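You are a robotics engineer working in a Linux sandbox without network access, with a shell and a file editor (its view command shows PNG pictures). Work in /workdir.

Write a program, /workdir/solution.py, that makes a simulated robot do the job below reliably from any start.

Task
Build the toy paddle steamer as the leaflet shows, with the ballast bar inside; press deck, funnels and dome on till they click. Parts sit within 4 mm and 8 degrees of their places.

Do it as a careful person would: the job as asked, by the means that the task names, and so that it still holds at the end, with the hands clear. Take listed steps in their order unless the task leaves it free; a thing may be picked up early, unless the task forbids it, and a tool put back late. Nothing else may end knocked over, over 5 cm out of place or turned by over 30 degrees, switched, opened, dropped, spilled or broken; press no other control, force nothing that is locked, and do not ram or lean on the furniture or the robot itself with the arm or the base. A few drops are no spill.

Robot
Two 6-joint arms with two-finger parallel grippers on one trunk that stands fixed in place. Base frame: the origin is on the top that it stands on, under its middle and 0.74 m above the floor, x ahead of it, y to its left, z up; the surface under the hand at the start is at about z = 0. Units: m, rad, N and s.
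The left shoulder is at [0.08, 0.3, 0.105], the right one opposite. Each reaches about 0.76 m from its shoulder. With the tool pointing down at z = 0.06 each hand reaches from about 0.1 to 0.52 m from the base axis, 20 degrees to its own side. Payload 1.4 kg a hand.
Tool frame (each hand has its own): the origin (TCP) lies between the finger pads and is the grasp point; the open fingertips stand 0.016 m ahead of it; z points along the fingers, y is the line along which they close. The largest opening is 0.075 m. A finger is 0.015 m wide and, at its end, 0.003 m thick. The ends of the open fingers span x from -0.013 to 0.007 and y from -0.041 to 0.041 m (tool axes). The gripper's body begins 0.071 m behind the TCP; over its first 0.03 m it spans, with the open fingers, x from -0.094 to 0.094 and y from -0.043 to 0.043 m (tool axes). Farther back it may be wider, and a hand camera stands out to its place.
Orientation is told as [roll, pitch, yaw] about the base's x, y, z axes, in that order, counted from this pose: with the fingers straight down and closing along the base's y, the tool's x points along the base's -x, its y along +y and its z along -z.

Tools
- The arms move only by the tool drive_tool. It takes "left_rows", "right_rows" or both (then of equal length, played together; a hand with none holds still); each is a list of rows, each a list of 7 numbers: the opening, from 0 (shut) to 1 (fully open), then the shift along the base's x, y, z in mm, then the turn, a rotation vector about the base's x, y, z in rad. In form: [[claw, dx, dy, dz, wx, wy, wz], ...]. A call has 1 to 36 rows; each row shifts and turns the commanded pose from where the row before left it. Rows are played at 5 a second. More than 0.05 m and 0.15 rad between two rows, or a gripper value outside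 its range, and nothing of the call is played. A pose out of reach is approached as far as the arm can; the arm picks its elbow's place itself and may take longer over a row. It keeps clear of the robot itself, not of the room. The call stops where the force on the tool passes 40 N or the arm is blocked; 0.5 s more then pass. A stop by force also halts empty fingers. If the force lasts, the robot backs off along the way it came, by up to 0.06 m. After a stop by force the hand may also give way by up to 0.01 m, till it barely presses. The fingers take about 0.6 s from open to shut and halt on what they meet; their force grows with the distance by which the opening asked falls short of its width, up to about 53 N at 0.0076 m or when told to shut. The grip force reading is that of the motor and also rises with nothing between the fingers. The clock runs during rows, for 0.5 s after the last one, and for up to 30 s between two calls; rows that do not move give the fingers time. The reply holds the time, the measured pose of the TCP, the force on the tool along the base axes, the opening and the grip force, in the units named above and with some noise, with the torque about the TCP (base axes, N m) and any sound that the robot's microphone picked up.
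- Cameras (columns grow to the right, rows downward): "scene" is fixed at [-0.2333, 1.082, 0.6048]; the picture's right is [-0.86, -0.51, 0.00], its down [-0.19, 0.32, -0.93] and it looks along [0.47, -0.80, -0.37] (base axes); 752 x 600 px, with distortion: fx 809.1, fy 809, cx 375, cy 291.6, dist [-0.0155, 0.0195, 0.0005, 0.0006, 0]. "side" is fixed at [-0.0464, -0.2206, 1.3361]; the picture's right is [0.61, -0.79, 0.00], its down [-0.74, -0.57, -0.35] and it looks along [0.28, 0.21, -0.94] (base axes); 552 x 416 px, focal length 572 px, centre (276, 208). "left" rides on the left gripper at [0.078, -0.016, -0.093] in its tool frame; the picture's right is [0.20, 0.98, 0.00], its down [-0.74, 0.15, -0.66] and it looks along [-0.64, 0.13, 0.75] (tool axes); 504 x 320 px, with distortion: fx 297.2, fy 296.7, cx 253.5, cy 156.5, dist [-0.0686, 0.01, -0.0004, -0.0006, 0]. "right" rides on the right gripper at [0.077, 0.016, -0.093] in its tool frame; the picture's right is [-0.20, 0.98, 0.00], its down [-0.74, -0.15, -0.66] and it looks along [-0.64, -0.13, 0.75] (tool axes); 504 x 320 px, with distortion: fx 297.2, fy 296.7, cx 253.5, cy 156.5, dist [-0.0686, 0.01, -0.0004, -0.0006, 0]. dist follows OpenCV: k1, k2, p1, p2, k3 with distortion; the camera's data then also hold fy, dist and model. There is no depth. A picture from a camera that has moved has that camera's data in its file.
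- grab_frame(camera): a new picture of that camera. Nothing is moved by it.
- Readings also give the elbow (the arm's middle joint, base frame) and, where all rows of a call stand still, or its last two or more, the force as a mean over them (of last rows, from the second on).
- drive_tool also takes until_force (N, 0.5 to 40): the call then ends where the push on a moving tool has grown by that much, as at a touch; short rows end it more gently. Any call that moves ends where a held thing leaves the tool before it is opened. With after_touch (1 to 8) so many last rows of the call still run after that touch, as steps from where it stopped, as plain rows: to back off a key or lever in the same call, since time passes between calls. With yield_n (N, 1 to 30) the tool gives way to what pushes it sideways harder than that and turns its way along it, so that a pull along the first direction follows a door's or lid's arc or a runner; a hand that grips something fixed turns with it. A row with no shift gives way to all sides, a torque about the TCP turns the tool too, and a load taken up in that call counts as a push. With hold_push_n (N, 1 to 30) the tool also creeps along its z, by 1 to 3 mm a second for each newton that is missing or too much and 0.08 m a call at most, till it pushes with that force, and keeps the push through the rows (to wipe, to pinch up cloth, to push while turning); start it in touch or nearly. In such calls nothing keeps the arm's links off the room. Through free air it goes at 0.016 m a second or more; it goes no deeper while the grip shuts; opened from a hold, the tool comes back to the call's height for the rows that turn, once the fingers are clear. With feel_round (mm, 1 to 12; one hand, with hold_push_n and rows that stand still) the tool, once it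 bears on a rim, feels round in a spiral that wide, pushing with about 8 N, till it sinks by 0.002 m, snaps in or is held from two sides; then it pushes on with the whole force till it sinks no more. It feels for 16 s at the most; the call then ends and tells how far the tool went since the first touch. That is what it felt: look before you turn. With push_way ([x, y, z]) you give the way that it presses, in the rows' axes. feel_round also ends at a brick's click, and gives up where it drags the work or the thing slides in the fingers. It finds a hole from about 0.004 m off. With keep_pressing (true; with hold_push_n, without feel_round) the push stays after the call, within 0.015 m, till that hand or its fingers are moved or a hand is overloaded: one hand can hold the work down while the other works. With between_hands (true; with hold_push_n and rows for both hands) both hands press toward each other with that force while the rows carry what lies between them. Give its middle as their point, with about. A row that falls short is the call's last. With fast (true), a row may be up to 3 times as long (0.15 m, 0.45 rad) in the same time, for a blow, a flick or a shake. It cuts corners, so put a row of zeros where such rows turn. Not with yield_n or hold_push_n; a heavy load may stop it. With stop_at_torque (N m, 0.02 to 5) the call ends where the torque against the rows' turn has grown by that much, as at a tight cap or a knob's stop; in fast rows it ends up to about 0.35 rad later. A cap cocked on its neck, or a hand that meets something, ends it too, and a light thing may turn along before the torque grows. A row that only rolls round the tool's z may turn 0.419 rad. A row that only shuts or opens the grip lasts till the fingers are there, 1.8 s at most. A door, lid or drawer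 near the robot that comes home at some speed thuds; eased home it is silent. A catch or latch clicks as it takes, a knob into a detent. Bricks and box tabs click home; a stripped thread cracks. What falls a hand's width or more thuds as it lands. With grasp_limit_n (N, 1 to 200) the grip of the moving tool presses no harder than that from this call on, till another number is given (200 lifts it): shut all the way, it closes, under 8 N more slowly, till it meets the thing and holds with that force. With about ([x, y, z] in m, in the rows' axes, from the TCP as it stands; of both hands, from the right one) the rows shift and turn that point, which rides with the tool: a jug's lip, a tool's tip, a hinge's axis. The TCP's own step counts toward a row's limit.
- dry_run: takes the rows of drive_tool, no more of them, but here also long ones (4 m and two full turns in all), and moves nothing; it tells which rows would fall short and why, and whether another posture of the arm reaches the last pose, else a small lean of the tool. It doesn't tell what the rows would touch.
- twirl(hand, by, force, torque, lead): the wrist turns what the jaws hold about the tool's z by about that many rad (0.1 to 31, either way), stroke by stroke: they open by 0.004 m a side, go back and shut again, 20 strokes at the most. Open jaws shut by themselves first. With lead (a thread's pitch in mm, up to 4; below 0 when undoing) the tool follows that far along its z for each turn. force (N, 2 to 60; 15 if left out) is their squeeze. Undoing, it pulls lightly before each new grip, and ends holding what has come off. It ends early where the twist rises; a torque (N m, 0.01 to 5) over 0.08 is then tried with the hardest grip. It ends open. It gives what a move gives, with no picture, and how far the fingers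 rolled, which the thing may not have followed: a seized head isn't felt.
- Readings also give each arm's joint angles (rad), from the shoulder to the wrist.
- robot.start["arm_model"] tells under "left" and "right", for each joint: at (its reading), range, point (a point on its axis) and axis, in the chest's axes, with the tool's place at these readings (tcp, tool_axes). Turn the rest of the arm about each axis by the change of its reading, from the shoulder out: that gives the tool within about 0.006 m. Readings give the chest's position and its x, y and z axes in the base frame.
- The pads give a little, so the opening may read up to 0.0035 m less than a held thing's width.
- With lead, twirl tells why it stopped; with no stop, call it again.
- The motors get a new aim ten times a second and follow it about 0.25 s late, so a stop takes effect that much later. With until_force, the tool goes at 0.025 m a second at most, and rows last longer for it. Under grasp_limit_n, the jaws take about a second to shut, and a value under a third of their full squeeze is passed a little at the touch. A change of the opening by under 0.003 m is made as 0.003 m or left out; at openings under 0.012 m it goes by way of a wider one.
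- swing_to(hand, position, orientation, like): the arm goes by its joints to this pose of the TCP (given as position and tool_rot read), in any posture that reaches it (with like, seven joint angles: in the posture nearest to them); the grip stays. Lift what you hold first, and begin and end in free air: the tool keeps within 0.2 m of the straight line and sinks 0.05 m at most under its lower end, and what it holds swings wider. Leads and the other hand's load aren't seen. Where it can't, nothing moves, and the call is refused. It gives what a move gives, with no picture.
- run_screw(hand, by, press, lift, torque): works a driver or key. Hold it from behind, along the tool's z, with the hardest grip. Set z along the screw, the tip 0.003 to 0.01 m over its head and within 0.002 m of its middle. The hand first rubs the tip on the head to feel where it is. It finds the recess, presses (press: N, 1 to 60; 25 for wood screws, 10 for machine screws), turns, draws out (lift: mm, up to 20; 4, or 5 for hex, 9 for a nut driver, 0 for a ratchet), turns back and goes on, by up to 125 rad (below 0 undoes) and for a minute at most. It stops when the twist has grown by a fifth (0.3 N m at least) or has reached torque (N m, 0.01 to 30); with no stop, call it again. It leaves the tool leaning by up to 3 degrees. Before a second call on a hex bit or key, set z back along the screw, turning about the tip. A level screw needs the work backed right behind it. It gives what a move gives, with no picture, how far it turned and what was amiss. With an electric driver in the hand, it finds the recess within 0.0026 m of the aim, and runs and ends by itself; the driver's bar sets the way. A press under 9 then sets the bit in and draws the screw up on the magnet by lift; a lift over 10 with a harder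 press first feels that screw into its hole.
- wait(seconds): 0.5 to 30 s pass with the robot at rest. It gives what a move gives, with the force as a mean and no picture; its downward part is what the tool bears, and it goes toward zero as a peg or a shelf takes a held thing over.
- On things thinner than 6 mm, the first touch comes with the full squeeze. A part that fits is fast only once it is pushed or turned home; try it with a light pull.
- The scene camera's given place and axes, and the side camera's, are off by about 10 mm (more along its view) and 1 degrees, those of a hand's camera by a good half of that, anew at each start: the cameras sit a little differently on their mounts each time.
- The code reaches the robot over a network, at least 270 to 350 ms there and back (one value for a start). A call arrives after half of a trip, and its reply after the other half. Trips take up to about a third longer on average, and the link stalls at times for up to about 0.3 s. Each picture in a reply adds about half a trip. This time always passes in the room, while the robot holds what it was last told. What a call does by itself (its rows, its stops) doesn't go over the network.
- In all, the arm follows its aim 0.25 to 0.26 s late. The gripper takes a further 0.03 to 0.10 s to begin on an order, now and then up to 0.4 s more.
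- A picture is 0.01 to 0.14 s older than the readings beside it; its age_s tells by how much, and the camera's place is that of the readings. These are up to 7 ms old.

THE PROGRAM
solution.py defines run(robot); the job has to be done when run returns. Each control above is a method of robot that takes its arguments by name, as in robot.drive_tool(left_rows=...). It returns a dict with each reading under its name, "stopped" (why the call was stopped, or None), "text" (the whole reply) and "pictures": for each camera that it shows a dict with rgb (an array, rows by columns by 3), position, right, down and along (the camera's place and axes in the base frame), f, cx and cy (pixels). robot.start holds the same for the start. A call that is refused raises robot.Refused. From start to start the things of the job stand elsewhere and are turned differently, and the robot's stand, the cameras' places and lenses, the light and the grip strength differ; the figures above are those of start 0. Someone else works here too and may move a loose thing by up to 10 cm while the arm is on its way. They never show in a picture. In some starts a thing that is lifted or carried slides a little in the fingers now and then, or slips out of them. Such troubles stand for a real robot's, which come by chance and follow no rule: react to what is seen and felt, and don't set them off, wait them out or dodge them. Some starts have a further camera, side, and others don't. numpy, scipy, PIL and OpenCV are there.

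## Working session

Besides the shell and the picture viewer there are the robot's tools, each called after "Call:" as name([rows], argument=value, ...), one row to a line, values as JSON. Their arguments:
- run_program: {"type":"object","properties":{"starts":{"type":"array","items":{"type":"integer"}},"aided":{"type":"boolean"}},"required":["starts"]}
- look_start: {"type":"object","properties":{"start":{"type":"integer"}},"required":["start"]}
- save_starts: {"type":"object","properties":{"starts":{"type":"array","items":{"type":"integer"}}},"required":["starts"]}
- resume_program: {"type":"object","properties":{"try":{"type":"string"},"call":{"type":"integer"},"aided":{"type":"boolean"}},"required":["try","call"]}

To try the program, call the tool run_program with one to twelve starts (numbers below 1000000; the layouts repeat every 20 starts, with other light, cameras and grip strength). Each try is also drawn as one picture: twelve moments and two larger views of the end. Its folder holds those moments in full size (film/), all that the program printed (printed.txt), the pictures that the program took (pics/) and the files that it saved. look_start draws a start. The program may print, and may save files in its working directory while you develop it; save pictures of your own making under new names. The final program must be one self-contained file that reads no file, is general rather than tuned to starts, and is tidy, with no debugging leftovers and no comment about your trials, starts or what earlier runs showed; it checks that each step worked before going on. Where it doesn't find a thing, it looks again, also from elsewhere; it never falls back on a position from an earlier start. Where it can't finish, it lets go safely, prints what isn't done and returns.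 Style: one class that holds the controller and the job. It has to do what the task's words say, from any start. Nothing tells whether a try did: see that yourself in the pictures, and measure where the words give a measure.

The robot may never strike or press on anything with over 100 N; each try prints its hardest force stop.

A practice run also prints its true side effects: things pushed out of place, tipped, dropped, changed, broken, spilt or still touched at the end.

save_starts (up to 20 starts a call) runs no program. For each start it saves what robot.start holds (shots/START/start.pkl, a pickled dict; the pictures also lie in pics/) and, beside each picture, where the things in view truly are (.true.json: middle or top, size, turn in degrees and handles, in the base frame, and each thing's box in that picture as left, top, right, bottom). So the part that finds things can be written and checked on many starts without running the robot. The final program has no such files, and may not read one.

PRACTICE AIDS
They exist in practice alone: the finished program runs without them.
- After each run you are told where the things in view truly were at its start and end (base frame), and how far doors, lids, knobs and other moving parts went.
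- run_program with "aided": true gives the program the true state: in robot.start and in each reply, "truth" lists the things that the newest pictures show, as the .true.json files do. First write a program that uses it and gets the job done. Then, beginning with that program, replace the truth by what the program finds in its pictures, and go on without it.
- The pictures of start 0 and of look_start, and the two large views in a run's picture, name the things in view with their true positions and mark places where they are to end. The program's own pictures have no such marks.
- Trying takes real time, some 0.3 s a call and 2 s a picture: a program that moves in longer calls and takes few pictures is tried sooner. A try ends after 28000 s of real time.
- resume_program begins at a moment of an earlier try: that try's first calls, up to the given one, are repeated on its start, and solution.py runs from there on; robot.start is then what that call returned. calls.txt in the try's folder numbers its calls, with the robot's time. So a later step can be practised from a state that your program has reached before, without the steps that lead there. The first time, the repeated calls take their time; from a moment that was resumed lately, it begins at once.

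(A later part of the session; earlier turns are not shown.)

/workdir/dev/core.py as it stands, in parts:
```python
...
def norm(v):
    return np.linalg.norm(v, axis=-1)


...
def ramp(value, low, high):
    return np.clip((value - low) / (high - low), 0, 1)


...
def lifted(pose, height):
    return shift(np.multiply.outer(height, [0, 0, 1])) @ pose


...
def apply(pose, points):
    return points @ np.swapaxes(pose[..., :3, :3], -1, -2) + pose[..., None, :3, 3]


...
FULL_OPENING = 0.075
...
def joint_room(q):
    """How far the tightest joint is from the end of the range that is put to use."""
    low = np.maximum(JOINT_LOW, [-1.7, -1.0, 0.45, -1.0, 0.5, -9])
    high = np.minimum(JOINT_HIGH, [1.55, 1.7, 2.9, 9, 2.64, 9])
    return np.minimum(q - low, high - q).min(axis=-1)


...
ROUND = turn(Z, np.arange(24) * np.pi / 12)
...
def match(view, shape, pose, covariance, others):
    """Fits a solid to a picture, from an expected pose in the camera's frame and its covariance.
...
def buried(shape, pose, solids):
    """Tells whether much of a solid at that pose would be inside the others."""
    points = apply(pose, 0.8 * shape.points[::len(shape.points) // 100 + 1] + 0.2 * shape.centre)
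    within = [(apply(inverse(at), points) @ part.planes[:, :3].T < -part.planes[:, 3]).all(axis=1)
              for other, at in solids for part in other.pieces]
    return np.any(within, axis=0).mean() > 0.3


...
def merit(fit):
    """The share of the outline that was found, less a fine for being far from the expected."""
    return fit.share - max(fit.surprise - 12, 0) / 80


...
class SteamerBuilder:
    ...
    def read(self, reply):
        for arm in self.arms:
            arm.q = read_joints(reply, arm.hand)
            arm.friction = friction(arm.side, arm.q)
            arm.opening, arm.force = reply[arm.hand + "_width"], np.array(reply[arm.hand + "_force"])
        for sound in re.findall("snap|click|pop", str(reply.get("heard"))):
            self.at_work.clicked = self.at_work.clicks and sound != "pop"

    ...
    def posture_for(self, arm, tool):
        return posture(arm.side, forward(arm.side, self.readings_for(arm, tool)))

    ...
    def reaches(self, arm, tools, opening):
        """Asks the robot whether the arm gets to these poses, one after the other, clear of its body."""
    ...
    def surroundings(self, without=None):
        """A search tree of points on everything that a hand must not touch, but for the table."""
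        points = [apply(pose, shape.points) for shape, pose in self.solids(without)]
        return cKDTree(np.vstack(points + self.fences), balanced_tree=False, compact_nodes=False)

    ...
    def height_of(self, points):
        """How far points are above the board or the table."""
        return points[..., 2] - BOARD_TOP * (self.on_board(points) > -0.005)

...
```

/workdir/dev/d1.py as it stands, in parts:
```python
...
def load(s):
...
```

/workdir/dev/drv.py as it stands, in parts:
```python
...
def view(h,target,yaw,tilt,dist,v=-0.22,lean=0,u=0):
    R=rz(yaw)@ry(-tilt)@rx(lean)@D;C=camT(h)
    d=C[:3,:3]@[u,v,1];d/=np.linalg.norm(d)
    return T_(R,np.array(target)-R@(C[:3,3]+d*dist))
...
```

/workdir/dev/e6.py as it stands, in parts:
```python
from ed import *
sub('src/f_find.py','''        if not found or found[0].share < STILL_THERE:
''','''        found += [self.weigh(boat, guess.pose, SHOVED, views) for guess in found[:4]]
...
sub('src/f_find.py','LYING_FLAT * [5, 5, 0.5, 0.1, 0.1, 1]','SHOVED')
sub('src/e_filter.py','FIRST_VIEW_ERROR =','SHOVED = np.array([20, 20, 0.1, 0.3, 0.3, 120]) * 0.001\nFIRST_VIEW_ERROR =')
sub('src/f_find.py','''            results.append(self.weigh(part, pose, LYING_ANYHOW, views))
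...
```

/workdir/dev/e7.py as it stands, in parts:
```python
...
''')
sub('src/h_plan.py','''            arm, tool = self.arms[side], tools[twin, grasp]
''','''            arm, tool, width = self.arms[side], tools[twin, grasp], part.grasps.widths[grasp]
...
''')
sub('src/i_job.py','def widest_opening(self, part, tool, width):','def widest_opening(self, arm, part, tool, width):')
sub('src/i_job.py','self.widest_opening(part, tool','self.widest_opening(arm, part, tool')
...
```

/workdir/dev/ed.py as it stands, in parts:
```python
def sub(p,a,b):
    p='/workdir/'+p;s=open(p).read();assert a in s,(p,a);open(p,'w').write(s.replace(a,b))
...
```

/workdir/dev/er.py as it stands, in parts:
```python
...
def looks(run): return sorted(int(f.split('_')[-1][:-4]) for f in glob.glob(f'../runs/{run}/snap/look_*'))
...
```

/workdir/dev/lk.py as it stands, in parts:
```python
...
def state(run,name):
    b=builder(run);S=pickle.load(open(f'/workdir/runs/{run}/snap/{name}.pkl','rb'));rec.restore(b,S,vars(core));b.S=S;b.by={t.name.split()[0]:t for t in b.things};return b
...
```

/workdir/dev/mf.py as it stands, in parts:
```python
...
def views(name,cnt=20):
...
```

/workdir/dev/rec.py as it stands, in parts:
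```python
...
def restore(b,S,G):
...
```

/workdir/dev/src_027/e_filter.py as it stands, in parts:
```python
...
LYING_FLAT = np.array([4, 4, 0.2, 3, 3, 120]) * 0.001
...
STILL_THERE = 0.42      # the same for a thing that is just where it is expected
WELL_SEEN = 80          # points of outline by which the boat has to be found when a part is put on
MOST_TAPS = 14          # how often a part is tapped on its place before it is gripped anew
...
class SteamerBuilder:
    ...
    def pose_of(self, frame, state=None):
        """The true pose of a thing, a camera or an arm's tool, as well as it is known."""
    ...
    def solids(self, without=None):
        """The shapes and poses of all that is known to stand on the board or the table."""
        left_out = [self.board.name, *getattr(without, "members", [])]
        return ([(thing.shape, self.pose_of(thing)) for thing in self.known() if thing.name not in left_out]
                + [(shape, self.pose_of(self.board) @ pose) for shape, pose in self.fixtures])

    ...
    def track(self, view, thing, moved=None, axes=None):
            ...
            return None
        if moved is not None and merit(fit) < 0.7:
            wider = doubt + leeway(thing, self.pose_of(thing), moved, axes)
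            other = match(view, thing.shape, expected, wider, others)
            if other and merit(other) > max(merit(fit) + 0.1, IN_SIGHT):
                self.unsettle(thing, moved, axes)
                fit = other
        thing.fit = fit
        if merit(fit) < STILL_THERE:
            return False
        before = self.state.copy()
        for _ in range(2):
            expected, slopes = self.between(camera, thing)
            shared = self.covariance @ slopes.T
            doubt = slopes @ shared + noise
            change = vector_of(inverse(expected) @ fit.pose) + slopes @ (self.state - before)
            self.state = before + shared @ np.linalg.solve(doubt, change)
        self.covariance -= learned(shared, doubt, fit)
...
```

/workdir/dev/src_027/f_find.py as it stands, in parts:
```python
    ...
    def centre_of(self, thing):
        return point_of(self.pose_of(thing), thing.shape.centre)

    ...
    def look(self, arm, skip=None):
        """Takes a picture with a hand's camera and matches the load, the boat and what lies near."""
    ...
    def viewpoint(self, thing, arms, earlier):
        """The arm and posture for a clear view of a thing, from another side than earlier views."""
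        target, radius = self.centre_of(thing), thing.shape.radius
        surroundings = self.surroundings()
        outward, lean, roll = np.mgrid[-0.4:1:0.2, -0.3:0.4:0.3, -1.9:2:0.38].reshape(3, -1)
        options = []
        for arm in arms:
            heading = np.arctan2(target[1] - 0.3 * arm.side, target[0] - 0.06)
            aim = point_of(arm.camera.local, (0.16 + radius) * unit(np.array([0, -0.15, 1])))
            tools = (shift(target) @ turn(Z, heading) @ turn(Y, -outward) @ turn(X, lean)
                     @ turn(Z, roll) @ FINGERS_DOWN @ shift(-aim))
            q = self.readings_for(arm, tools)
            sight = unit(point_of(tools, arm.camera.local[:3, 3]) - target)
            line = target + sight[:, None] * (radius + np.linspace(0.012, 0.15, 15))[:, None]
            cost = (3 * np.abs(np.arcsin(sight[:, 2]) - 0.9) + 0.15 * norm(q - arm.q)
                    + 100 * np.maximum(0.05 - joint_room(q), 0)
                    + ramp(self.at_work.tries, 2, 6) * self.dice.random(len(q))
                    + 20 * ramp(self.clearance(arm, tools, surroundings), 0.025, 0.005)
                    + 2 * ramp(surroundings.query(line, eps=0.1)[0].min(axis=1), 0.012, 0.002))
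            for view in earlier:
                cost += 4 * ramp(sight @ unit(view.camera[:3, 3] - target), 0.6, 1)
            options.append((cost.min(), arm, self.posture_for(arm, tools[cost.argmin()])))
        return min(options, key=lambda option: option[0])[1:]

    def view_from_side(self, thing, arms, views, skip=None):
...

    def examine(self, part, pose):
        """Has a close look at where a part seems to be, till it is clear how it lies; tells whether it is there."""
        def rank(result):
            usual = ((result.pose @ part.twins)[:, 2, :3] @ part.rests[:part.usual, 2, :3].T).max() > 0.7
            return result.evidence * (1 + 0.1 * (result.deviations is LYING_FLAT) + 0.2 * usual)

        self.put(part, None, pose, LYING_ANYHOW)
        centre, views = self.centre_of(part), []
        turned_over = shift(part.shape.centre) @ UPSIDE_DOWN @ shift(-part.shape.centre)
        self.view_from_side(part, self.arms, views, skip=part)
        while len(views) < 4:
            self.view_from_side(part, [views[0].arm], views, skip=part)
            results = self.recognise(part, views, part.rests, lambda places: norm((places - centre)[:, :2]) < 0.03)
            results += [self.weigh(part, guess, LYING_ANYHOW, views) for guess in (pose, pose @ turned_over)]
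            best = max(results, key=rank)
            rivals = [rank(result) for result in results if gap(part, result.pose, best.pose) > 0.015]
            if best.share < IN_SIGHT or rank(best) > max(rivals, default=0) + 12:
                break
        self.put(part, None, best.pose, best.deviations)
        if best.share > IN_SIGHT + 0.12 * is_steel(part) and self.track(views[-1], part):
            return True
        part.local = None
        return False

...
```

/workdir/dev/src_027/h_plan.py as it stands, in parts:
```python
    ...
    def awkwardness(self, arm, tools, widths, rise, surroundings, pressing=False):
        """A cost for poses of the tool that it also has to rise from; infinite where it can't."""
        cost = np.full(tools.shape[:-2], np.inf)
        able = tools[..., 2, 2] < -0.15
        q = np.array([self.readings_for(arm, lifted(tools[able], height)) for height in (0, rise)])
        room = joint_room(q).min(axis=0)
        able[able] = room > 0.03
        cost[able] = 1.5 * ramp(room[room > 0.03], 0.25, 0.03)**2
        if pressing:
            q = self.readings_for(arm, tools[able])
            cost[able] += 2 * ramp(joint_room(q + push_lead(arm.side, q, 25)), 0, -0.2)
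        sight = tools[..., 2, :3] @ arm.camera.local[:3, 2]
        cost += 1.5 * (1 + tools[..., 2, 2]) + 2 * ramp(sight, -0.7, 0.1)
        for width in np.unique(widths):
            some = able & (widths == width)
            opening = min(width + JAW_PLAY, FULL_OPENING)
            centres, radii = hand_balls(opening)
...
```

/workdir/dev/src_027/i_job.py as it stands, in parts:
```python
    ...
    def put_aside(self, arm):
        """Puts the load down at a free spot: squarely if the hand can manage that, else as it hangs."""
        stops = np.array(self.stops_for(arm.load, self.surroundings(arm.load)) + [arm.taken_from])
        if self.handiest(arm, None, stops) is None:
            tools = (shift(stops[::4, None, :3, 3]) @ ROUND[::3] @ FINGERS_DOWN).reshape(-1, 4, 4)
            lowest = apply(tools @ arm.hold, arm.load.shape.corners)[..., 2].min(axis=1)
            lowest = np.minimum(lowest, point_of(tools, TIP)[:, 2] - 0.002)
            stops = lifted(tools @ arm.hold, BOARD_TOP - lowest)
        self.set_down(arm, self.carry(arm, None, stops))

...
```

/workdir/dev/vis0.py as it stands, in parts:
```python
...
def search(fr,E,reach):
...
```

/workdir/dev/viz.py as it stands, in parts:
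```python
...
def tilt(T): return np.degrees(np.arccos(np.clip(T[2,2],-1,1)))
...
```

```bash
cd /workdir && cat > dev/elb.py <<'E'
import re,glob,collections,pickle,sys
import numpy as np
R=[]
for f in sorted(glob.glob('/workdir/runs/%s*/log.txt'%sys.argv[1])):
    try:C={c[0]:c for c in pickle.load(open(f.replace('log.txt','calls.pkl'),'rb'))}
    except Exception:continue
    L=open(f).read().split('\n');part=None
    for i,l in enumerate(L):
        m=re.match(r' *> pick_up (.*) #',l)
        if m:part=m[1]
        m=re.match(r' > enter (\w+) .*#(\d+)',l)
        if m:
            j=i+1
            while j<len(L)-1 and L[j].startswith('  '):j+=1
            seg=L[i:j];ns=[int(x) for s in seg for x in re.findall(r'#(\d+)',s)];n=max(ns)
            exc=[s for s in seg if 'EXC' in s]
            qs=[np.delete(C[k][3][m[1]+'_joint angles'],2) for k in range(int(m[2]),n+1) if k in C and m[1]+'_joint angles' in C[k][3]]
            if qs:R.append((np.median(qs,axis=0)[2],n-int(m[2]),bool(exc and 'shifted' not in exc[0] and 'held thing' not in exc[0]),part,f.split('/')[3],int(m[2]),exc[0][-50:] if exc else ''))
R.sort()
for lo,hi in zip([0,.55,.65,.75,.9,1.1,1.4,1.8],[.55,.65,.75,.9,1.1,1.4,1.8,3]):
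    r=[x for x in R if lo<=x[0]<hi]
    if r:print(lo,hi,len(r),'calls',np.mean([x[1] for x in r]).round(),'exc',sum(x[2] for x in r))
for x in R:
    if x[0]<.75 or x[2]:print('%.2f'%x[0],*x[1:])
E
python dev/elb.py '02[1-8]'
```

```text
0 0.55 7 calls 16.0 exc 6
0.55 0.65 6 calls 34.0 exc 1
0.65 0.75 5 calls 22.0 exc 1
0.75 0.9 31 calls 17.0 exc 10
0.9 1.1 50 calls 17.0 exc 13
1.1 1.4 131 calls 22.0 exc 7
1.4 1.8 187 calls 23.0 exc 10
1.8 3 148 calls 24.0 exc 7
0.37 7 True wheelhouse 026_start110 922 Error('something is in the way of the right hand')
0.41 2 True wheelhouse 026_start110 1047 Error('something is in the way of the right hand')
0.42 21 True wheelhouse 026_start110 848 Error('something is in the way of the right hand')
0.43 10 True wheelhouse 026_start110 951 Error('something is in the way of the right hand')
0.49 14 True wheelhouse 026_start110 1000 Error('something is in the way of the right hand')
0.49 33 False wheelhouse 026_start110 1098 
0.55 23 True wheelhouse 026_start110 802 Error('something is in the way of the right hand')
0.56 82 False dome 024_start90 646 
0.57 18 False lifebuoy 024_start84 215 
0.59 8 True lifebuoy 023_start73 201 Error('something is in the way of the right hand')
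0.59 21 False lifebuoy 023_start73 230 
0.62 17 False lifebuoy 025_start93 219 
0.64 59 False wheelhouse 024_start90 566 
0.65 22 False lifebuoy 021_start40 236 
0.69 19 False lifebuoy 024_start87 268 
0.70 30 False roof 024_start96 324 
0.70 40 False wheelhouse 021_start56 605 
0.72 1 True wheelhouse 021_start41 821 Error('something is in the way of the right hand')
0.76 1 True roof 021_start40 456 .0215 RuntimeError('the boat is not where it was')
0.77 1 True roof 021_start40 470 .0215 RuntimeError('the boat is not where it was')
0.81 1 True wheelhouse 021_start41 698 Error('something is in the way of the right hand')
0.83 1 True roof 021_start47 391 .0215 RuntimeError('the boat is not where it was')
0.84 1 True roof 021_start49 409 .0215 RuntimeError('the boat is not where it was')
0.84 1 True roof 021_start47 405 .0215 RuntimeError('the boat is not where it was')
0.85 1 True roof 021_start49 423 .0215 RuntimeError('the boat is not where it was')
0.85 1 True roof 021_start40 357 .0215 RuntimeError('the boat is not where it was')
0.85 1 True wheelhouse 023_start78 649 Error('something is in the way of the right hand')
0.85 1 True roof 021_start40 371 .0215 RuntimeError('the boat is not where it was')
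0.95 10 True wheelhouse 021_start41 790 Error('something is in the way of the right hand')
1.00 1 True roof 021_start44 425 .0215 RuntimeError('the boat is not where it was')
1.00 1 True roof 021_start44 439 .0215 RuntimeError('the boat is not where it was')
1.00 10 True wheelhouse 021_start41 720 Error('something is in the way of the right hand')
1.03 1 True roof 021_start42 336 .0215 RuntimeError('the boat is not where it was')
1.05 1 True roof 021_start42 322 .0215 RuntimeError('the boat is not where it was')
1.06 1 True barrel 021_start50 719 Error('something is in the way of the right hand')
1.07 1 True barrel 021_start50 697 Error('something is in the way of the right hand')
1.07 1 True barrel 021_start50 781 Error('something is in the way of the right hand')
1.07 1 True barrel 021_start50 805 Error('something is in the way of the right hand')
1.08 1 True barrel 021_start50 602 Error('something is in the way of the right hand')
1.08 1 True barrel 021_start50 437 Error('something is in the way of the right hand')
1.08 1 True barrel 021_start50 578 Error('something is in the way of the right hand')
1.16 54 True barrel 021_start50 472 Error('something is in the way of the right hand')
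1.20 1 True cabin 021_start47 338 .0495 RuntimeError('the boat is not where it was')
1.21 19 True barrel 021_start50 912 Error('something is in the way of the right hand')
1.25 1 True roof 021_start52 353 .0215 RuntimeError('the boat is not where it was')
1.25 1 True roof 021_start52 339 .0215 RuntimeError('the boat is not where it was')
1.28 1 True roof 021_start48 365 .0215 RuntimeError('the boat is not where it was')
1.30 1 True roof 021_start48 351 .0215 RuntimeError('the boat is not where it was')
1.46 1 True cabin 021_start56 331 .0495 RuntimeError('the boat is not where it was')
1.51 262 True roof 026_start116 426 untimeError('the roof does not go into its place')
1.67 1 True wheelhouse 021_start41 1004 Error('something is in the way of the right hand')
1.69 164 True barrel 021_start43 1154 timeError('the barrel does not go into its place')
1.74 184 True barrel 021_start43 957 timeError('the barrel does not go into its place')
1.76 10 True wheelhouse 021_start41 962 Error('something is in the way of the right hand')
1.76 173 True barrel 021_start43 733 timeError('the barrel does not go into its place')
1.76 184 True barrel 021_start43 536 timeError('the barrel does not go into its place')
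1.76 10 True wheelhouse 021_start41 1093 Error('something is in the way of the right hand')
1.78 10 True wheelhouse 021_start41 1057 Error('something is in the way of the right hand')
1.96 50 True rear funnel 021_start40 600 eError('something is in the way of the left hand')
1.99 1 True rear funnel 021_start56 446 .0125 RuntimeError('the boat is not where it was')
2.02 149 True barrel 021_start43 1428 timeError('the barrel does not go into its place')
2.02 157 True barrel 021_start43 1602 timeError('the barrel does not go into its place')
2.09 1 True lifebuoy 021_start41 258 0.019 RuntimeError('the boat is not where it was')
2.56 186 True barrel 021_start43 258 timeError('the barrel does not go into its place')
2.62 6 True front funnel 021_start42 676 .0125 RuntimeError('the boat is not where it was')
```

```bash
cd /workdir && grep -n "EXC\|> mount\|inspect\|plan " runs/026_start116/log.txt | cut -c1-200 | head -40; awk '/> enter .* #426/,/EXC/' runs/026_start116/log.txt | grep "foot_error\|sink" | cut -c1-150 | head -50
```

```text
38:> mount ballast bar #52 t=142
44: plan ballast bar #57 left cost 0.71 w20 tilt 0 stop None
87: inspect ballast bar left #93x4 None off [-0.3 -0.2 -0.3] 32 [341.6 135.6  22.5] y-90 t2 truth [341. 139.  23.] y-90 t0 est-true [ 0.6 -3.4 -0.5]
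88:> mount paddle wheel #93 t=248
94: plan paddle wheel #98 left cost 0.89 w52 tilt 0 stop None [2s]
128: inspect paddle wheel left #148x3 None off [-0.5 -1.1  0.1] 6 [337.3 263.1  42.6] y-89 t90 truth [339. 264.  43.] y91 t11 est-true [-1.7 -0.9 -0.4]
129:> mount deck #148 t=345
135: plan deck #153 left cost 0.33 w8 tilt 10 stop None
147:  EXC edge_in left RuntimeError('the deck has shifted in the fingers')
156:> mount deck #177 t=415
223: inspect deck left #224x3 None off [-0.1  0.2 -0.8] 7 [340.4 137.6  67.8] y-89 t0 truth [340. 138.  68.] y-89 t0 est-true [ 0.4 -0.4 -0.2]
224:> mount lifebuoy #224 t=511
230: plan lifebuoy #231x2 left cost 2.31 w33 tilt 21 stop None
257: inspect lifebuoy left #266x4 None off [-0.1 -0.8  0.3] 18 [337.9 207.1  53.8] y-89 t1 truth [338. 207.  54.] y-178 t0 est-true [-0.1  0.1 -0.2]
258:> mount barrel #266 t=600
264: plan barrel #272 right cost 0.20 w20 tilt 10 stop None
292: inspect barrel right #306x4 None off [ 0.  -0.   0.5] 4 [342.5  63.2  61.1] y-89 t0 truth [342.  63.  62.] y-41 t0 est-true [ 0.5  0.2 -0.9]
293:> mount cabin #306 t=679
299: plan cabin #312 left cost 0.24 w46 tilt 0 stop None
326: inspect cabin left #346x4 None off [-0.1  0.4  1.1] 7 [341.3 132.1  62.9] y-88 t0 truth [341. 133.  63.] y-89 t0 est-true [ 0.3 -0.9 -0.1]
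327:> mount roof #346 t=759
333: plan roof #352 right cost 2.12 w52 tilt 20 stop None
344:  EXC carry right deck RuntimeError('test drop roof')
374:> mount roof #409 t=914
380: plan roof #415x2 left cost 0.27 w52 tilt 8 stop None
559:  EXC enter left 0.0215 RuntimeError('the roof does not go into its place')
580:> mount roof #711 t=1438
656:    EXC drive left RuntimeError('the left arm stopped: stopped in row 13 (left hand): the held thing left the tool; the commanded pose is now the measured one')
676:> mount roof #850 t=1692
682:   EXC plan roof RuntimeError('no hand can get at the roof')
695:> mount roof #871 t=1754
705:   EXC plan roof RuntimeError('no hand can get at the roof')
736:> mount roof #917 t=1881
742:   EXC plan roof RuntimeError('no hand can get at the roof')
755:> mount roof #938 t=1951
761:   EXC plan roof RuntimeError('no hand can get at the roof')
  sink left 0.105 #444x3 True left -2.1 F[-2.3  1.3  0.8] w51.3
  sink left 0.08755 #448x2 False left 11.8 F[-5.   4.   3.5] w51.3
  foot_error roof #449 [ 1.3  0.1 13.2] turn [-30.    8.4  -3.2] truth [340. 133.  88.] y-89 t178 est-true [ 0.8 -2.3 10.5]
  foot_error roof #449 [ 1.3  0.1 -8.3] turn [-30.    8.4  -3.2] truth [340. 133.  88.] y-89 t178 est-true [ 0.8 -2.3 10.5]
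  sink left 0.1049 #457x3 True left -5.0 F[-2.1  1.3 -0.1] w51.3
  sink left 0.08756 #461x2 False left 12.1 F[-5.3  3.5  4.1] w51.3
  foot_error roof #462 [ 1.   0.2 12.9] turn [-31.3   5.3  -3. ] truth [340. 133.  88.] y-89 t178 est-true [ 1.  -1.9 10.3]
  foot_error roof #462 [ 1.   0.2 -8.6] turn [-31.3   5.3  -3. ] truth [340. 133.  88.] y-89 t178 est-true [ 1.  -1.9 10.3]
  sink left 0.1049 #480x4 True left -4.1 F[-2.3  1.2 -0.3] w51.3
  sink left 0.0875 #484x2 False left 11.8 F[-4.7  3.9  3.6] w51.3
  foot_error roof #485 [ 0.6 -0.  12.4] turn [-25.6   2.7  -1.2] truth [340. 133.  88.] y-89 t179 est-true [ 0.9 -1.2 10.2]
  foot_error roof #485 [ 0.6 -0.  -9.1] turn [-25.6   2.7  -1.2] truth [340. 133.  88.] y-89 t179 est-true [ 0.9 -1.2 10.2]
  sink left 0.1049 #504x4 True left -5.4 F[-4.7  2.1  1.5] w51.3
  sink left 0.0877 #508x2 False left 11.7 F[-5.3  2.5  3.8] w51.3
  foot_error roof #509 [ 0.5  0.5 12.5] turn [-25.6  -4.1  -1.4] truth [341. 133.  88.] y-89 t179 est-true [ 0.7 -0.9 10.1]
  foot_error roof #509 [ 0.5  0.5 -9. ] turn [-25.6  -4.1  -1.4] truth [341. 133.  88.] y-89 t179 est-true [ 0.7 -0.9 10.1]
  sink left 0.105 #528x4 False left 3.2 F[-4.6  2.2  3.9] w51.3
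  foot_error roof #529 [-0.9  0.1 -0.1] turn [-5.5 -9.9 -3.5] truth [340. 135.  97.] y-89 t179 est-true [ 0.7 -1.4 10.2]
  sink left 0.105 #543x4 False left 3.7 F[-5.4  2.6  3.7] w51.3
  foot_error roof #544 [ 0.8 -1.6  0.2] turn [-17.    0.8   0.8] truth [339. 132.  97.] y-89 t179 est-true [ 0.3 -0.1 10.8]
  sink left 0.1049 #564x4 False left 2.7 F[-4.5  3.2  3.2] w51.3
  foot_error roof #565 [ 1.9  1.9 -0.9] turn [-4.8 -0.6  2.4] truth [342. 132.  97.] y-89 t180 est-true [ 0.9 -1.   9.9]
  sink left 0.105 #581x4 False left 3.4 F[-4.7  3.1  3.7] w51.3
  foot_error roof #582 [ 3.4 -0.8 -0.4] turn [-15.2   0.5   2.3] truth [340. 130.  97.] y-89 t179 est-true [ 0.4 -0.6 10.2]
  sink left 0.1049 #592x4 False left 3.3 F[-5.   3.3  4.5] w51.3
  foot_error roof #593 [-0.5 -2.4  0.4] turn [-27.5   9.2  -3.1] truth [338. 134.  97.] y-89 t178 est-true [ 0.6 -0.9 10.2]
  sink left 0.1049 #614x4 False left 2.6 F[-4.3  2.   2.7] w51.3
  foot_error roof #615 [-0.2  1.1 -1.2] turn [-11.5   0.6  -4.3] truth [341. 134.  96.] y-89 t179 est-true [ 1.  -0.9 10.5]
  sink left 0.1049 #635x4 False left 3.4 F[-3.8  1.6  4.2] w51.3
  foot_error roof #636 [2.9 0.9 0.1] turn [-17.9 -10.8  -2.8] truth [341. 130.  97.] y-89 t179 est-true [ 1.1 -0.1 10.1]
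  sink left 0.1049 #649x4 False left 2.9 F[-5.2  3.4  3. ] w51.3
  foot_error roof #650 [ 1.7 -1.5  0.1] turn [-25.4   1.7   1.7] truth [339. 131.  97.] y-89 t179 est-true [ 1.   0.  10.3]
  sink left 0.1049 #668x4 False left 3.1 F[-4.9  2.9  3.3] w51.3
  foot_error roof #669 [-1.8 -1.4 -0. ] turn [-21.4   4.1  -1.9] truth [339. 136.  97.] y-89 t179 est-true [ 0.6 -1.4 10.2]
  sink left 0.1048 #686x4 False left 3.2 F[-4.9  3.2  4.2] w51.3
  foot_error roof #687 [-0.3  2.5  0.5] turn [-23.4  17.1   4.5] truth [343. 135.  97.] y-89 t178 est-true [ 1.  -1.7  9.9]
```

```bash
cd /workdir && sed -n '344,386p;559,590p' runs/026_start116/log.txt | grep -v "look.*hull\|fall_in" | cut -c1-200; cat src/c_kit.py
```

```text
  EXC carry right deck RuntimeError('test drop roof')
> recover #367 t=806
 > clear_off #367 t=806
  set_opening right 0 #369 F[-4.1 -3.  -1.4] w0.0 g20
 > locate roof #370 t=816
   recognise roof #374 0.04:-30t@331,93
  examine roof #374x4 False unknown
  > survey #374 t=823
   look left #376 
   look right #387 
   look right #395 
  recognise roof #396 0.94:241t@250,83 0.89:220t@249,81 0.85:102t@249,84 0.81:95t@249,81
   recognise roof #400 0.95:190t@250,83 0.88:180t@250,81 0.86:99t@250,83 0.78:79t@250,81
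  examine roof #400x4 True [250.6  84.2  26.7] y-94 t8 truth [250.  83.  15.] y-94 t172 est-true [ 0.6  1.2 11.7]
 > check_boat #400 t=889
> mount roof #409 t=914
 > locate roof #409 t=914
   recognise roof #413 0.91:195t@250,84 0.85:181t@250,82 0.81:91t@250,84 0.77:82t@250,83
  examine roof #413x4 True [250.3  84.1  26. ] y-94 t8 truth [250.  83.  15.] y-94 t172 est-true [ 0.3  1.1 11. ]
 plan roof #415x2 left cost 0.27 w52 tilt 8 stop None
 > pick_up roof #415 t=932
  glide left #418 miss [-0.2 -0.5  0.7  1.8 -0.3  0.1] F[-2.6  5.4 -2.7] w75.1
  glide left #419 miss [-0.3  0.3  0.7  3.6  0.6 -6.3] F[1.8 0.1 2.7] w75.1
  line_up left 0.001 #423x3 miss [ 0.8  0.2 -0.2  2.1  0.3 -6.5]
  EXC enter left 0.0215 RuntimeError('the roof does not go into its place')
> recover #688 t=1376
 > clear_off #688 t=1376
  set_opening left 0 #689 F[ 3.2 -2.  -1.2] w51.3 g49
 > check_boat #691 t=1385
 > survey #699 t=1409
  look right #702 
  look right #710 
 > find_parts #711 t=1438
  recognise dome #711 0.95:41@373,-188
  recognise mast #711 0.78:21t@277,-61
  recognise wheelhouse #711 0.82:49t@204,-68
  recognise rear funnel #711 0.83:60@364,-100
  recognise front funnel #711 0.84:35@427,15 0.79:31@427,12
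> mount roof #711 t=1438
 > carry left deck #711 t=1438
 > enter left 0.0215 #712 t=1448
  line_up left #718x5 miss [-0.4  0.3  1.  -7.6 19.5  1.2]
  line_up left #721x2 miss [ 0.1 -0.2  1.3 -9.2 16.1 -1.5]
  sink left 0.1049 #724x2 True left -1.7 F[-3.6  2.3 -0.9] w51.3
  glide left #726 miss [ 0.5 -0.5  8.6 -7.6 -8.6  0.6] F[ 1.7 -2.8 11.9] w51.3
# ---------------------------------------------------------------------------------------------
# The kit: what each part looks like, how it may lie, where it is gripped and where it belongs
# ---------------------------------------------------------------------------------------------

UPRIGHT, UPSIDE_DOWN = np.eye(4), turn(X, HALF)
ON_SIDE, ON_OTHER_SIDE = turn(X, QUARTER), turn(X, -QUARTER)
ROUND = turn(Z, np.arange(24) * np.pi / 12)
ROUND_EITHER_WAY = np.vstack([ROUND, ROUND @ UPSIDE_DOWN])
BOARD_TOP = 0.009
BOARD_HALF = np.array([0.15, 0.36])
LEDGES = BOARD_TOP + np.array([9, 39, 73]) * MM     # about the heights of the boat's floor, deck and roof


def grip(centre, width, closing=UPRIGHT, short=0.0, cost=0.0, seats=True):
    """The jaws close along the y axis of `closing`, with the pads `short` mm before `centre`.

    `seats` is false for a grip that only serves to move the part to a better spot.
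    """
    return Record(frame=shift(np.multiply(centre, MM)) @ closing, width=width * MM,
                  short=short * MM, cost=cost, seats=seats)


def item(name, shape, rests=(UPRIGHT,), usual=1, twins=(UPRIGHT,), tips_from=(), grips=(), carrier=None,
         seat=(0, 0, 0), mouths=(0,), play=1.3, slant=None, weight=0.1, covers=None, pressed_at=None,
         stand=None, bare=None):
    """One thing of the job.

    rests: the ways it can lie, of which the first `usual` are looked for first
    twins: the turns that leave it looking the same
    tips_from: slanted ways to put it down, from which it tips upright by itself
    carrier, seat: the part that takes it, and its place there
    mouths: the heights above its seat at which it has to find its way into a fit
    play: how far off to the side it may be there
    slant: for a part that goes into a pocket corner first, its slopes along x and y on the way in
    weight: in N
    covers: the part that it shuts in
    pressed_at: for a part that has to click, where one of two fingertips can press it down
    stand: the holder in which it is handed out
    bare: its shape once it is out of a holder that hides some of it
    """
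    return Record(name=name, shape=shape, rests=np.array(rests), usual=usual, twins=np.array(twins),
                  tips_from=tips_from, grips=grips, carrier=carrier, seat=shift(np.multiply(seat, MM)),
                  mouths=np.multiply(mouths, MM), play=play * MM, slant=slant, weight=weight,
                  covers=covers, stand=stand, in_stand=bool(stand), bare=bare or shape,
                  clicks=pressed_at is not None, pressed_at=np.multiply(pressed_at or 0, MM),
                  members=[name], grasps=None, failed_grasps=[], clicked=False, presses=0, tries=0)


def grasps_of(part, askew):
    """All the ways to hold a part: poses of the tool in its frame, with widths and costs.

    With `askew`, there are also some whose jaws are not square to it, to get it out of a tight spot.
    """
    own = cKDTree(part.shape.points)
    ways = (turn(Y, np.arange(36) * HALF / 18)[:, None] @ turn(Z, [0, HALF])).reshape(-1, 4, 4)
    found = []
    for hold in part.grips:
        centres, radii = hand_balls(hold.width + 0.002)
        for short, cost in [(0, 0), (0.0025, 0.15), (0.005, 0.8)]:
            tools = hold.frame @ ways @ shift(-PAD - [0, 0, hold.short + short])
            free = (own.query(apply(tools, centres))[0] > radii).all(axis=1)
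            found += [(tool, hold.width, hold.cost + cost, hold.seats) for tool in tools[free]]
    if askew:
        found += [(tool @ skew, width + 0.002, cost + 1, False) for tool, width, cost, _ in found
                  for skew in shift(PAD) @ turn(X, [-0.22, 0.22]) @ shift(-PAD)]
    tools, widths, costs, seats = map(np.array, zip(*found))
    return Record(tools=tools, widths=widths, costs=costs, seats=seats)


def foot_of(part, pose):
    """The corners of a part that are lowest in that pose."""
    heights = apply(pose, part.shape.corners)[:, 2]
    return part.shape.corners[heights < heights.min() + MM]


def backed_off(part, tool):
    """A grasp drawn back along the fingers till their tips are well clear of the part."""
    return tool @ shift([0, 0, apply(inverse(tool), part.shape.corners)[:, 2].min() - TIP[2] - 0.015])


def leaflet_steps():
    """The loose parts in the order in which the leaflet puts them on."""
    along_x, along_z = turn(Z, QUARTER), ON_SIDE

    ballast = item(
        "ballast bar", solid((STEEL, box(29.1, 9.1, 7.95))), [UPRIGHT, ON_SIDE], 2,
        twins=[UPRIGHT] + [turn(axis, HALF) for axis in (X, Y, Z)], tips_from=[turn(X, 0.44)],
        grips=[grip((0, 0, 0), 20, short=1), grip((0, 0, 0), 60, along_x, cost=0.5, seats=False),
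               grip((0, 0, 0), 16, along_z, seats=False)]
        + [grip((x, 0, 0), width, closing, short=1, cost=2, seats=False)
           for x in (-13, 13) for width, closing in [(20, UPRIGHT), (16, along_z)]],
        carrier="hull", seat=(0, 0, 13.8), mouths=[7.5], slant=(0.07, 0.2), weight=1.5)

    wheel = item(
        "paddle wheel",
        solid((YELLOW, rod(24, 23, 26)), (YELLOW, rod(24, -26, -23)), (YELLOW, rod(4, -39.7, 39.7)),
              (BULK, rod(21, -23, 23))),
        [ON_SIDE, turn(X, 0.6)], twins=ROUND_EITHER_WAY,
        grips=[grip((0, 0, 0), 52, along_z, short=17), grip((0, 0, 24), 48, cost=1)],
        carrier="hull", seat=(-124.1, 0, 33.5), mouths=[33, 13.2], play=1.5,
        stand=solid(*[(WOOD, box(15, (side * 28.5, side * 37), (0, 31))) for side in (1, -1)]))
    wheel.seat = wheel.seat @ ON_SIDE

    deck = item(
        "deck",
        solid((WOOD, box(86, 29, (0, 11))), (BLACK, peg(5.7, 11, 31.7, -69.2)),
              (WHITE, peg(3.9, 11, 61.2, -34)), (WHITE, peg(3.9, 11, 61.2, 6)),
              (WHITE, peg(3.9, 11, 24.1, 74.2))),
        [UPRIGHT, ON_SIDE, ON_OTHER_SIDE, *turn(X, [2.05, -2.05])],
        grips=[grip((6, 0, 40), 7.8, closing) for closing in ROUND[:12:2]]
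        + [grip((0, 0, 5.5), 58, short=2.5, cost=1)],
        carrier="hull", seat=(0, 0, 29), mouths=[9], slant=(0.035, 0.13), weight=0.5,
        covers="ballast bar", pressed_at=(6, 15, 11))

    lifebuoy = item(
        "lifebuoy", ring_solid(ORANGE, 11.6, 5.1), twins=ROUND_EITHER_WAY,
        grips=[grip((0, 0, 0), 33.4, short=0.7)], carrier="deck", seat=(-69.2, 0, 16.1), mouths=[19])

    barrel = item(
        "barrel",
        solid((GREEN, lathe([(9.4, 0), (10.35, 4.4), (10.35, 21.6), (9.4, 26)])),
              (BLACK, rod(10.55, 4.9, 6.9)), (BLACK, rod(10.55, 19.1, 21.1)),
              (HOLE, rod(4.4, -0.05, 5))), [UPRIGHT, ON_SIDE, UPSIDE_DOWN], 2, ROUND,
        grips=[grip((0, 0, 14), 20.4), grip((0, 0, 20), 20.4, cost=0.3)],
        carrier="deck", seat=(74.2, 0, 11), mouths=[12.5])

    cabin = item(
        "cabin",
        solid((WHITE, box(52, 23, (0, 27.8))), *[(HOLE, rod(4.3, -0.05, 27.85, x)) for x in (-39, 1)],
              *[(BLACK, box((x - 6.4, x + 6.4), 23.2, (7.8, 19.6))) for x in range(-38, 39, 19)]),
        [UPRIGHT, ON_SIDE, ON_OTHER_SIDE], tips_from=turn(X, [0.85, -0.85]),
        grips=[grip((0, 0, 14), 46), grip((0, 0, 14), 28, along_z)]
        + [grip((x, 0, 14), 46, cost=0.7) for x in (-25, 25)]
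        + [grip((x, 0, 14), 46, cost=2, seats=False) for x in (-40, 40)],
        carrier="deck", seat=(5, 0, 11), mouths=[49.5])

    roof = item(
        "roof",
        solid((BLUE, box(55, 26, (0, 9))), *[(HOLE, rod(4.25, -0.05, 9.05, x)) for x in (-39, 1)],
              (BLUE, np.vstack([box((29.1, 42.9), 6.9, (9, 19.3)), box((30.6, 41.4), 5.4, (20.8,))]))),
        [UPRIGHT, turn(Y, -3.0)], tips_from=turn(Y, [1.2, -1.2, 1.35, -1.35]),
        grips=[grip((0, 0, 4.5), 52)] + [grip((x, 0, 4.5), 52, cost=0.7) for x in (-25, 25)],
        carrier="deck", seat=(5, 0, 39), mouths=[21.5], covers="cabin",
        stand=solid((WOOD, box(48, 18, (0, 9.5)))))

    funnel = solid((BLACK, rod(10.9, 0, 43.8)), (YELLOW, rod(11.05, 26.8, 36)),
                   (HOLE, rod(4.2, -0.05, 5)), (HOLE, rod(6.9, 38, 43.85)))
    funnels = [item(name, funnel, [ON_SIDE, UPRIGHT, UPSIDE_DOWN], 1, ROUND,
                    grips=[grip((0, 0, 24), 22), grip((0, 0, 33), 22, cost=0.2)],
                    carrier="deck", seat=(x, 0, 48), mouths=[12.5], covers="roof",
                    pressed_at=(0, 7.5, 43.8))
               for name, x in [("rear funnel", -34), ("front funnel", 6)]]

    wheelhouse = item(
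        "wheelhouse",
        solid((WHITE, box(15.9, 15.9, (0, 29.8))), (WHITE, peg(3.9, 29.8, 37.8)),
              (BLACK, box(11, 16.1, (17.3, 26.1))), (BLACK, box(16.1, 11, (17.3, 26.1))),
              (HOLE, box(7.5, 7.5, (-0.05, 5)))), [UPRIGHT, ON_SIDE, turn(X, 2.6)], twins=ROUND[::6],
        grips=[grip((0, 0, 16), 32)], carrier="roof", seat=(36, 0, 9), mouths=[11.5])

    dome = item(
        "dome",
        solid((RED, lathe([(18.9, 0), (18.9, 8.2), (13.5, 13), (7, 16.1), (1, 18.3)])),
              (HOLE, rod(4.3, -0.05, 5))),
        [UPRIGHT, UPSIDE_DOWN, turn(X, 2.8), ON_SIDE], twins=ROUND,
        grips=[grip((0, 0, 5), 38, short=0.8)],
        carrier="wheelhouse", seat=(0, 0, 30), mouths=[7.5], pressed_at=(0, 7, 16))

    pole = [(BLUE, rod(3.7, 0, 52.6)), (BLUE, rod(7.7, 52.6, 65.6)),
            (YELLOW, lathe([(6, 65.6), (6, 75.1), (3, 79.8)]))]
    mast = item(
        "mast", solid(*pole, (BULK, rod(4.2, -0.3, 15.4))), [UPRIGHT, turn(X, QUARTER - 0.075)], twins=ROUND,
        grips=[grip((0, 0, 59), 15.4)], carrier="hull", seat=(118, 0, 37.7), mouths=[18], play=0.5,
        stand=solid((WOOD, rod(10, 0, 15.4))), bare=solid(*pole))

    return [ballast, wheel, deck, lifebuoy, barrel, cabin, roof, *funnels, wheelhouse, dome, mast]
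```

```bash
cd /workdir/dev && export OMP_NUM_THREADS=1 && cat ed.py && python - <<'E'
from ed import *
import os;os.chdir('/workdir')
sub('src/e_filter.py','''WELL_SEEN = 80 ''','''STILL_HELD = 0.28       # the same for a part that is felt between the fingers
WELL_SEEN = 80 ''')
sub('src/e_filter.py','''        if merit(fit) < STILL_THERE:
''','''        if merit(fit) < (STILL_HELD if thing is view.arm.load else STILL_THERE):
''')
sub('src/i_job.py','self.surroundings(arm.load)) + [arm.taken_from])','self.surroundings(arm.load)) or [arm.taken_from])')
sub('src/h_plan.py','''        room = joint_room(q).min(axis=0)
        able[able] = room > 0.03
        cost[able] = 1.5 * ramp(room[room > 0.03], 0.25, 0.03)**2
''','''        room, stretched = joint_room(q).min(axis=0), ramp(q[..., 2].min(axis=0), 0.7, 0.45)
        able[able] = room > 0.03
        cost[able] = (1.5 * ramp(room, 0.25, 0.03)**2 + 5 * stretched)[room > 0.03]
''')
sub('src/f_find.py','''            options.append((cost.min(), arm, self.posture_for(arm, tools[cost.argmin()])))
        return min(options, key=lambda option: option[0])[1:]
''','''            options += [(cost[some], arm, tools[some]) for some in np.argsort(cost)[np.arange(12)**2]]
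        for _, arm, tool in sorted(options, key=lambda option: option[0]):
            if self.reaches(arm, lifted(tool, [0, 0.04]), FULL_OPENING):
                return arm, self.posture_for(arm, tool)
        raise RuntimeError(f"no camera can get a view of the {thing.name}")
''')
sub('src/f_find.py','''    def examine(self, part, pose):
''','''    def steady(self, part, pose):
        """Tells whether a part can stay in a pose: borne on all sides of its middle, and sunk into nothing."""
        points = apply(pose, part.shape.points)
        gaps = np.minimum(self.height_of(points), self.surroundings(part).query(points, eps=0.1)[0])
        feet = points[gaps < gaps.min() + 0.004] - points.mean(axis=0)
        borne = (feet @ ROUND[:, :3, 0].T).max(axis=0).min() > -0.003
        return borne and gaps.min() > -0.008 and not buried(part.shape, pose, self.solids(part))

    def examine(self, part, pose):
''')
sub('src/f_find.py','''            return result.evidence * (1 + 0.1 * (result.deviations is LYING_FLAT) + 0.2 * usual)
''','''            likely = 0.1 * (result.deviations is LYING_FLAT) + 0.2 * usual + 0.3 * self.steady(part, result.pose)
            return result.evidence * (0.7 + likely)
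''')
E
sh mk.sh; cat > exm.py <<'E'
"""replay all recorded examines"""
import os;os.environ['NORGB']='1'
from lk import *
import re
class Out(Exception):pass
for f in sorted(glob.glob('/workdir/runs/%s*/log.txt'%sys.argv[1])):
    run=f.split('/')[3];looks=[]
    for l in open(f):
        m=re.match(r' *look (left|right) ([a-z ]+) #(\d+)',l)
        if m:looks.append(int(m[3]))
        if 'EXC' in l:looks=[]
        m=re.match(r' *examine ([a-z ]+) #(\d+)\S* (\w+)(.*)',l)
        if not m:continue
        b=state(run,f'look_{looks[0]}');part={t.name:t for t in b.things}[m[1]];todo=list(looks);looks=[]
        def vfs(thing,arms,views,skip=None):
            if not todo:raise Out
            S=pickle.load(open(f'/workdir/runs/{run}/snap/look_{todo.pop(0)}.pkl','rb'));rec.restore(b,S,vars(core))
            b.robot.grab_frame=lambda camera:dict(pictures={camera:S['pic']});views.append(b.look(b.arms[S['hand']=='right'],skip))
        b.view_from_side=vfs
        try:r=b.examine(part,b.pose_of(part))
        except Out:r='more'
        old=re.search(r'\[(.*?)\] y\S+ t(\d+)',m[4])
        same=str(r)==m[3] and (r is False or norm(np.array(old[1].split(),float)-b.centre_of(part)*1000)<2 and (abs(tilt(b.pose_of(part))-int(old[2]))<4 or abs(180-tilt(b.pose_of(part))-int(old[2]))<4 and len(part.twins) in(4,48)))
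        st=r is True and b.steady(part,b.pose_of(part))
        if not same or r is True and not st:print(run,m[1],m[2],'now',r,*([(b.centre_of(part)*1000).round(),round(tilt(b.pose_of(part))),'steady',st] if r is True else []),'| was',m[3],re.sub(' +',' ',m[4].split('est-')[0]),flush=True)
E
(timeout 560 python exm.py 026 > /tmp/e1.txt 2>&1 &) ; timeout 560 python exm.py 024 > /tmp/e2.txt 2>&1; sleep 15; cat /tmp/e1.txt /tmp/e2.txt
```

```text
def sub(p,a,b):
    p='/workdir/'+p;s=open(p).read();assert a in s,(p,a);open(p,'w').write(s.replace(a,b))
def fn(p,name,new):
    """replace a whole def"""
    import re
    p='/workdir/'+p;s=open(p).read();m=re.search(r'^( *)def %s\(.*?(?=^\n+(?: {0,%%d}\S|\Z)|\Z)'%name%len(re.search(r'^( *)def %s\('%name,s,re.M)[1]),s,re.M|re.S)
    open(p,'w').write(s[:m.start()]+(new.strip('\n')+'\n'+s[m.end():] if new else s[m.end():].lstrip('\n')))
024_start83 ballast bar 56 now True [311. 345.   4.] 53 steady False | was True  [310.6 344.6 4.2] y27 t53 truth [312. 344. 16.] y25 t23 
024_start84 barrel 245 now True [ 152. -234.   16.] 1 steady False | was True  [ 152.1 -233.7 16.2] y-0 t1 truth [ 151. -232. 13.] y31 t0 
024_start90 barrel 259 now True [ 203. -172.   15.] 1 steady False | was True  [ 203.5 -171.9 14.9] y0 t1 truth [ 204. -172. 13.] y-84 t0 
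```

```bash
cd /workdir/dev && export OMP_NUM_THREADS=1 && sleep 120; ps aux | grep exm | head -3; cat /tmp/e1.txt; awk '/> mount ballast/,/> carry/' ../runs/024_start83/log.txt | cut -c1-180 | head -30
```

```text
agent     7906  0.0  0.0   7696  3204 ?        S    03:22   0:00 timeout 560 python exm.py 026
agent     7931  0.0  0.0   4320  2680 ?        S    03:28   0:00 grep exm
026_start109 deck 165 now True [358.  37.  27.] 180 steady False | was True  [357.8 37.1 27.1] y-104 t180 truth [357. 37. 78.] y-104 t0 
026_start109 deck 181 now True [358.  37.  27.] 180 steady False | was True  [358.1 37.3 26.7] y-104 t180 truth [357. 37. 78.] y-104 t0 
026_start109 deck 187 now True [357.  36.  27.] 180 steady False | was True  [356.9 36.2 27.3] y-104 t180 truth [357. 37. 78.] y-104 t0 
026_start110 deck 176 now True [332. 121.  28.] 180 steady False | was True  [332. 121.2 27.6] y-88 t180 truth [331. 121. 78.] y-88 t0 
026_start110 deck 190 now True [333. 121.  27.] 180 steady False | was True  [332.8 121.5 27.3] y-88 t180 truth [331. 121. 78.] y-88 t0 
026_start110 deck 238 now True [332. 119.  28.] 180 steady False | was True  [331.8 118.8 27.6] y-88 t180 truth [330. 119. 78.] y-89 t0 
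026_start116 roof 400 now True [250.  83.  15.] 172 steady True | was True  [250.6 84.2 26.7] y-94 t8 truth [250. 83. 15.] y-94 t172 
026_start116 roof 413 now True [250.  83.  15.] 172 steady True | was True  [250.3 84.1 26. ] y-94 t8 truth [250. 83. 15.] y-94 t172 
026_start116 roof 841 now True [271. 144.  14.] 172 steady True | was True  [270.4 146.5 26.2] y-87 t8 truth [270. 146. 15.] y-87 t172 
> mount ballast bar #52 t=140
 > locate ballast bar #52 t=140
   look left ballast bar #54 deck:0.79/3/220 cabin:0.90/1/140
   look left ballast bar #56 cabin:0.99/6/145
   recognise ballast bar #56 0.73:40t@311,343 0.54:5t@320,329 0.51:0t@303,341 0.51:-0t@319,330
  examine ballast bar #56x4 True [310.6 344.6   4.2] y27 t53 truth [312. 344.  16.] y25 t23 est-true [ -1.4   0.6 -11.8]
   EXC plan ballast bar RuntimeError('no hand can get at the ballast bar')
> recover #56 t=169
 > clear_off #56 t=169
 > check_boat #58 t=183
  look right #60 hull:0.87/2/522
  look left #63 hull:0.85/2/628
  look right #66 hull:0.85/4/449
  look left #69 hull:0.78/5/466
> mount ballast bar #69 t=217
 > locate ballast bar #69 t=217
   look left ballast bar #71 deck:0.81/1/143 cabin:0.89/1/278
   look left ballast bar #73 deck:0.80/1/113 cabin:0.97/1/142
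   recognise ballast bar #73 0.76:47t@312,343 0.66:28t@308,344 0.58:14t@313,333 0.46:-9t@311,328
  examine ballast bar #73x4 True [312.9 343.9  15.9] y24 t18 truth [312. 344.  16.] y25 t23 est-true [ 0.9 -0.1 -0.1]
 plan ballast bar #74 left cost 0.79 w20 tilt 18 stop None
 > pick_up ballast bar #74 t=227
  look left #76 bar:0.84/1/130 deck:0.76/3/143 cabin:0.86/1/130
  glide left #77 miss [ -0.5  -1.    1.2   0.3 -10.5  -7.7] F[-5.7 -2.5 -1.6] w45.5
  glide left #78 miss [-1.4  1.8  0.2  3.5  3.2 -3.9] F[-0.4  1.1  2.2] w45.5
  look left #79 bar:0.77/0/107 deck:0.86/1/165 cabin:0.88/1/163
  line_up left 0.001 #82x3 miss [  0.9   0.5   0.4 -14.6  -3.1   3.3]
  set_opening left 0 #83 F[1.  0.7 0.4] w19.6 g45
  glide left #84 miss [-1.2 -0.6 -3.2 -2.   6.5 -1.4] F[-0.6  0.6 -5.2] w19.6
 > carry left hull #84 t=248
```

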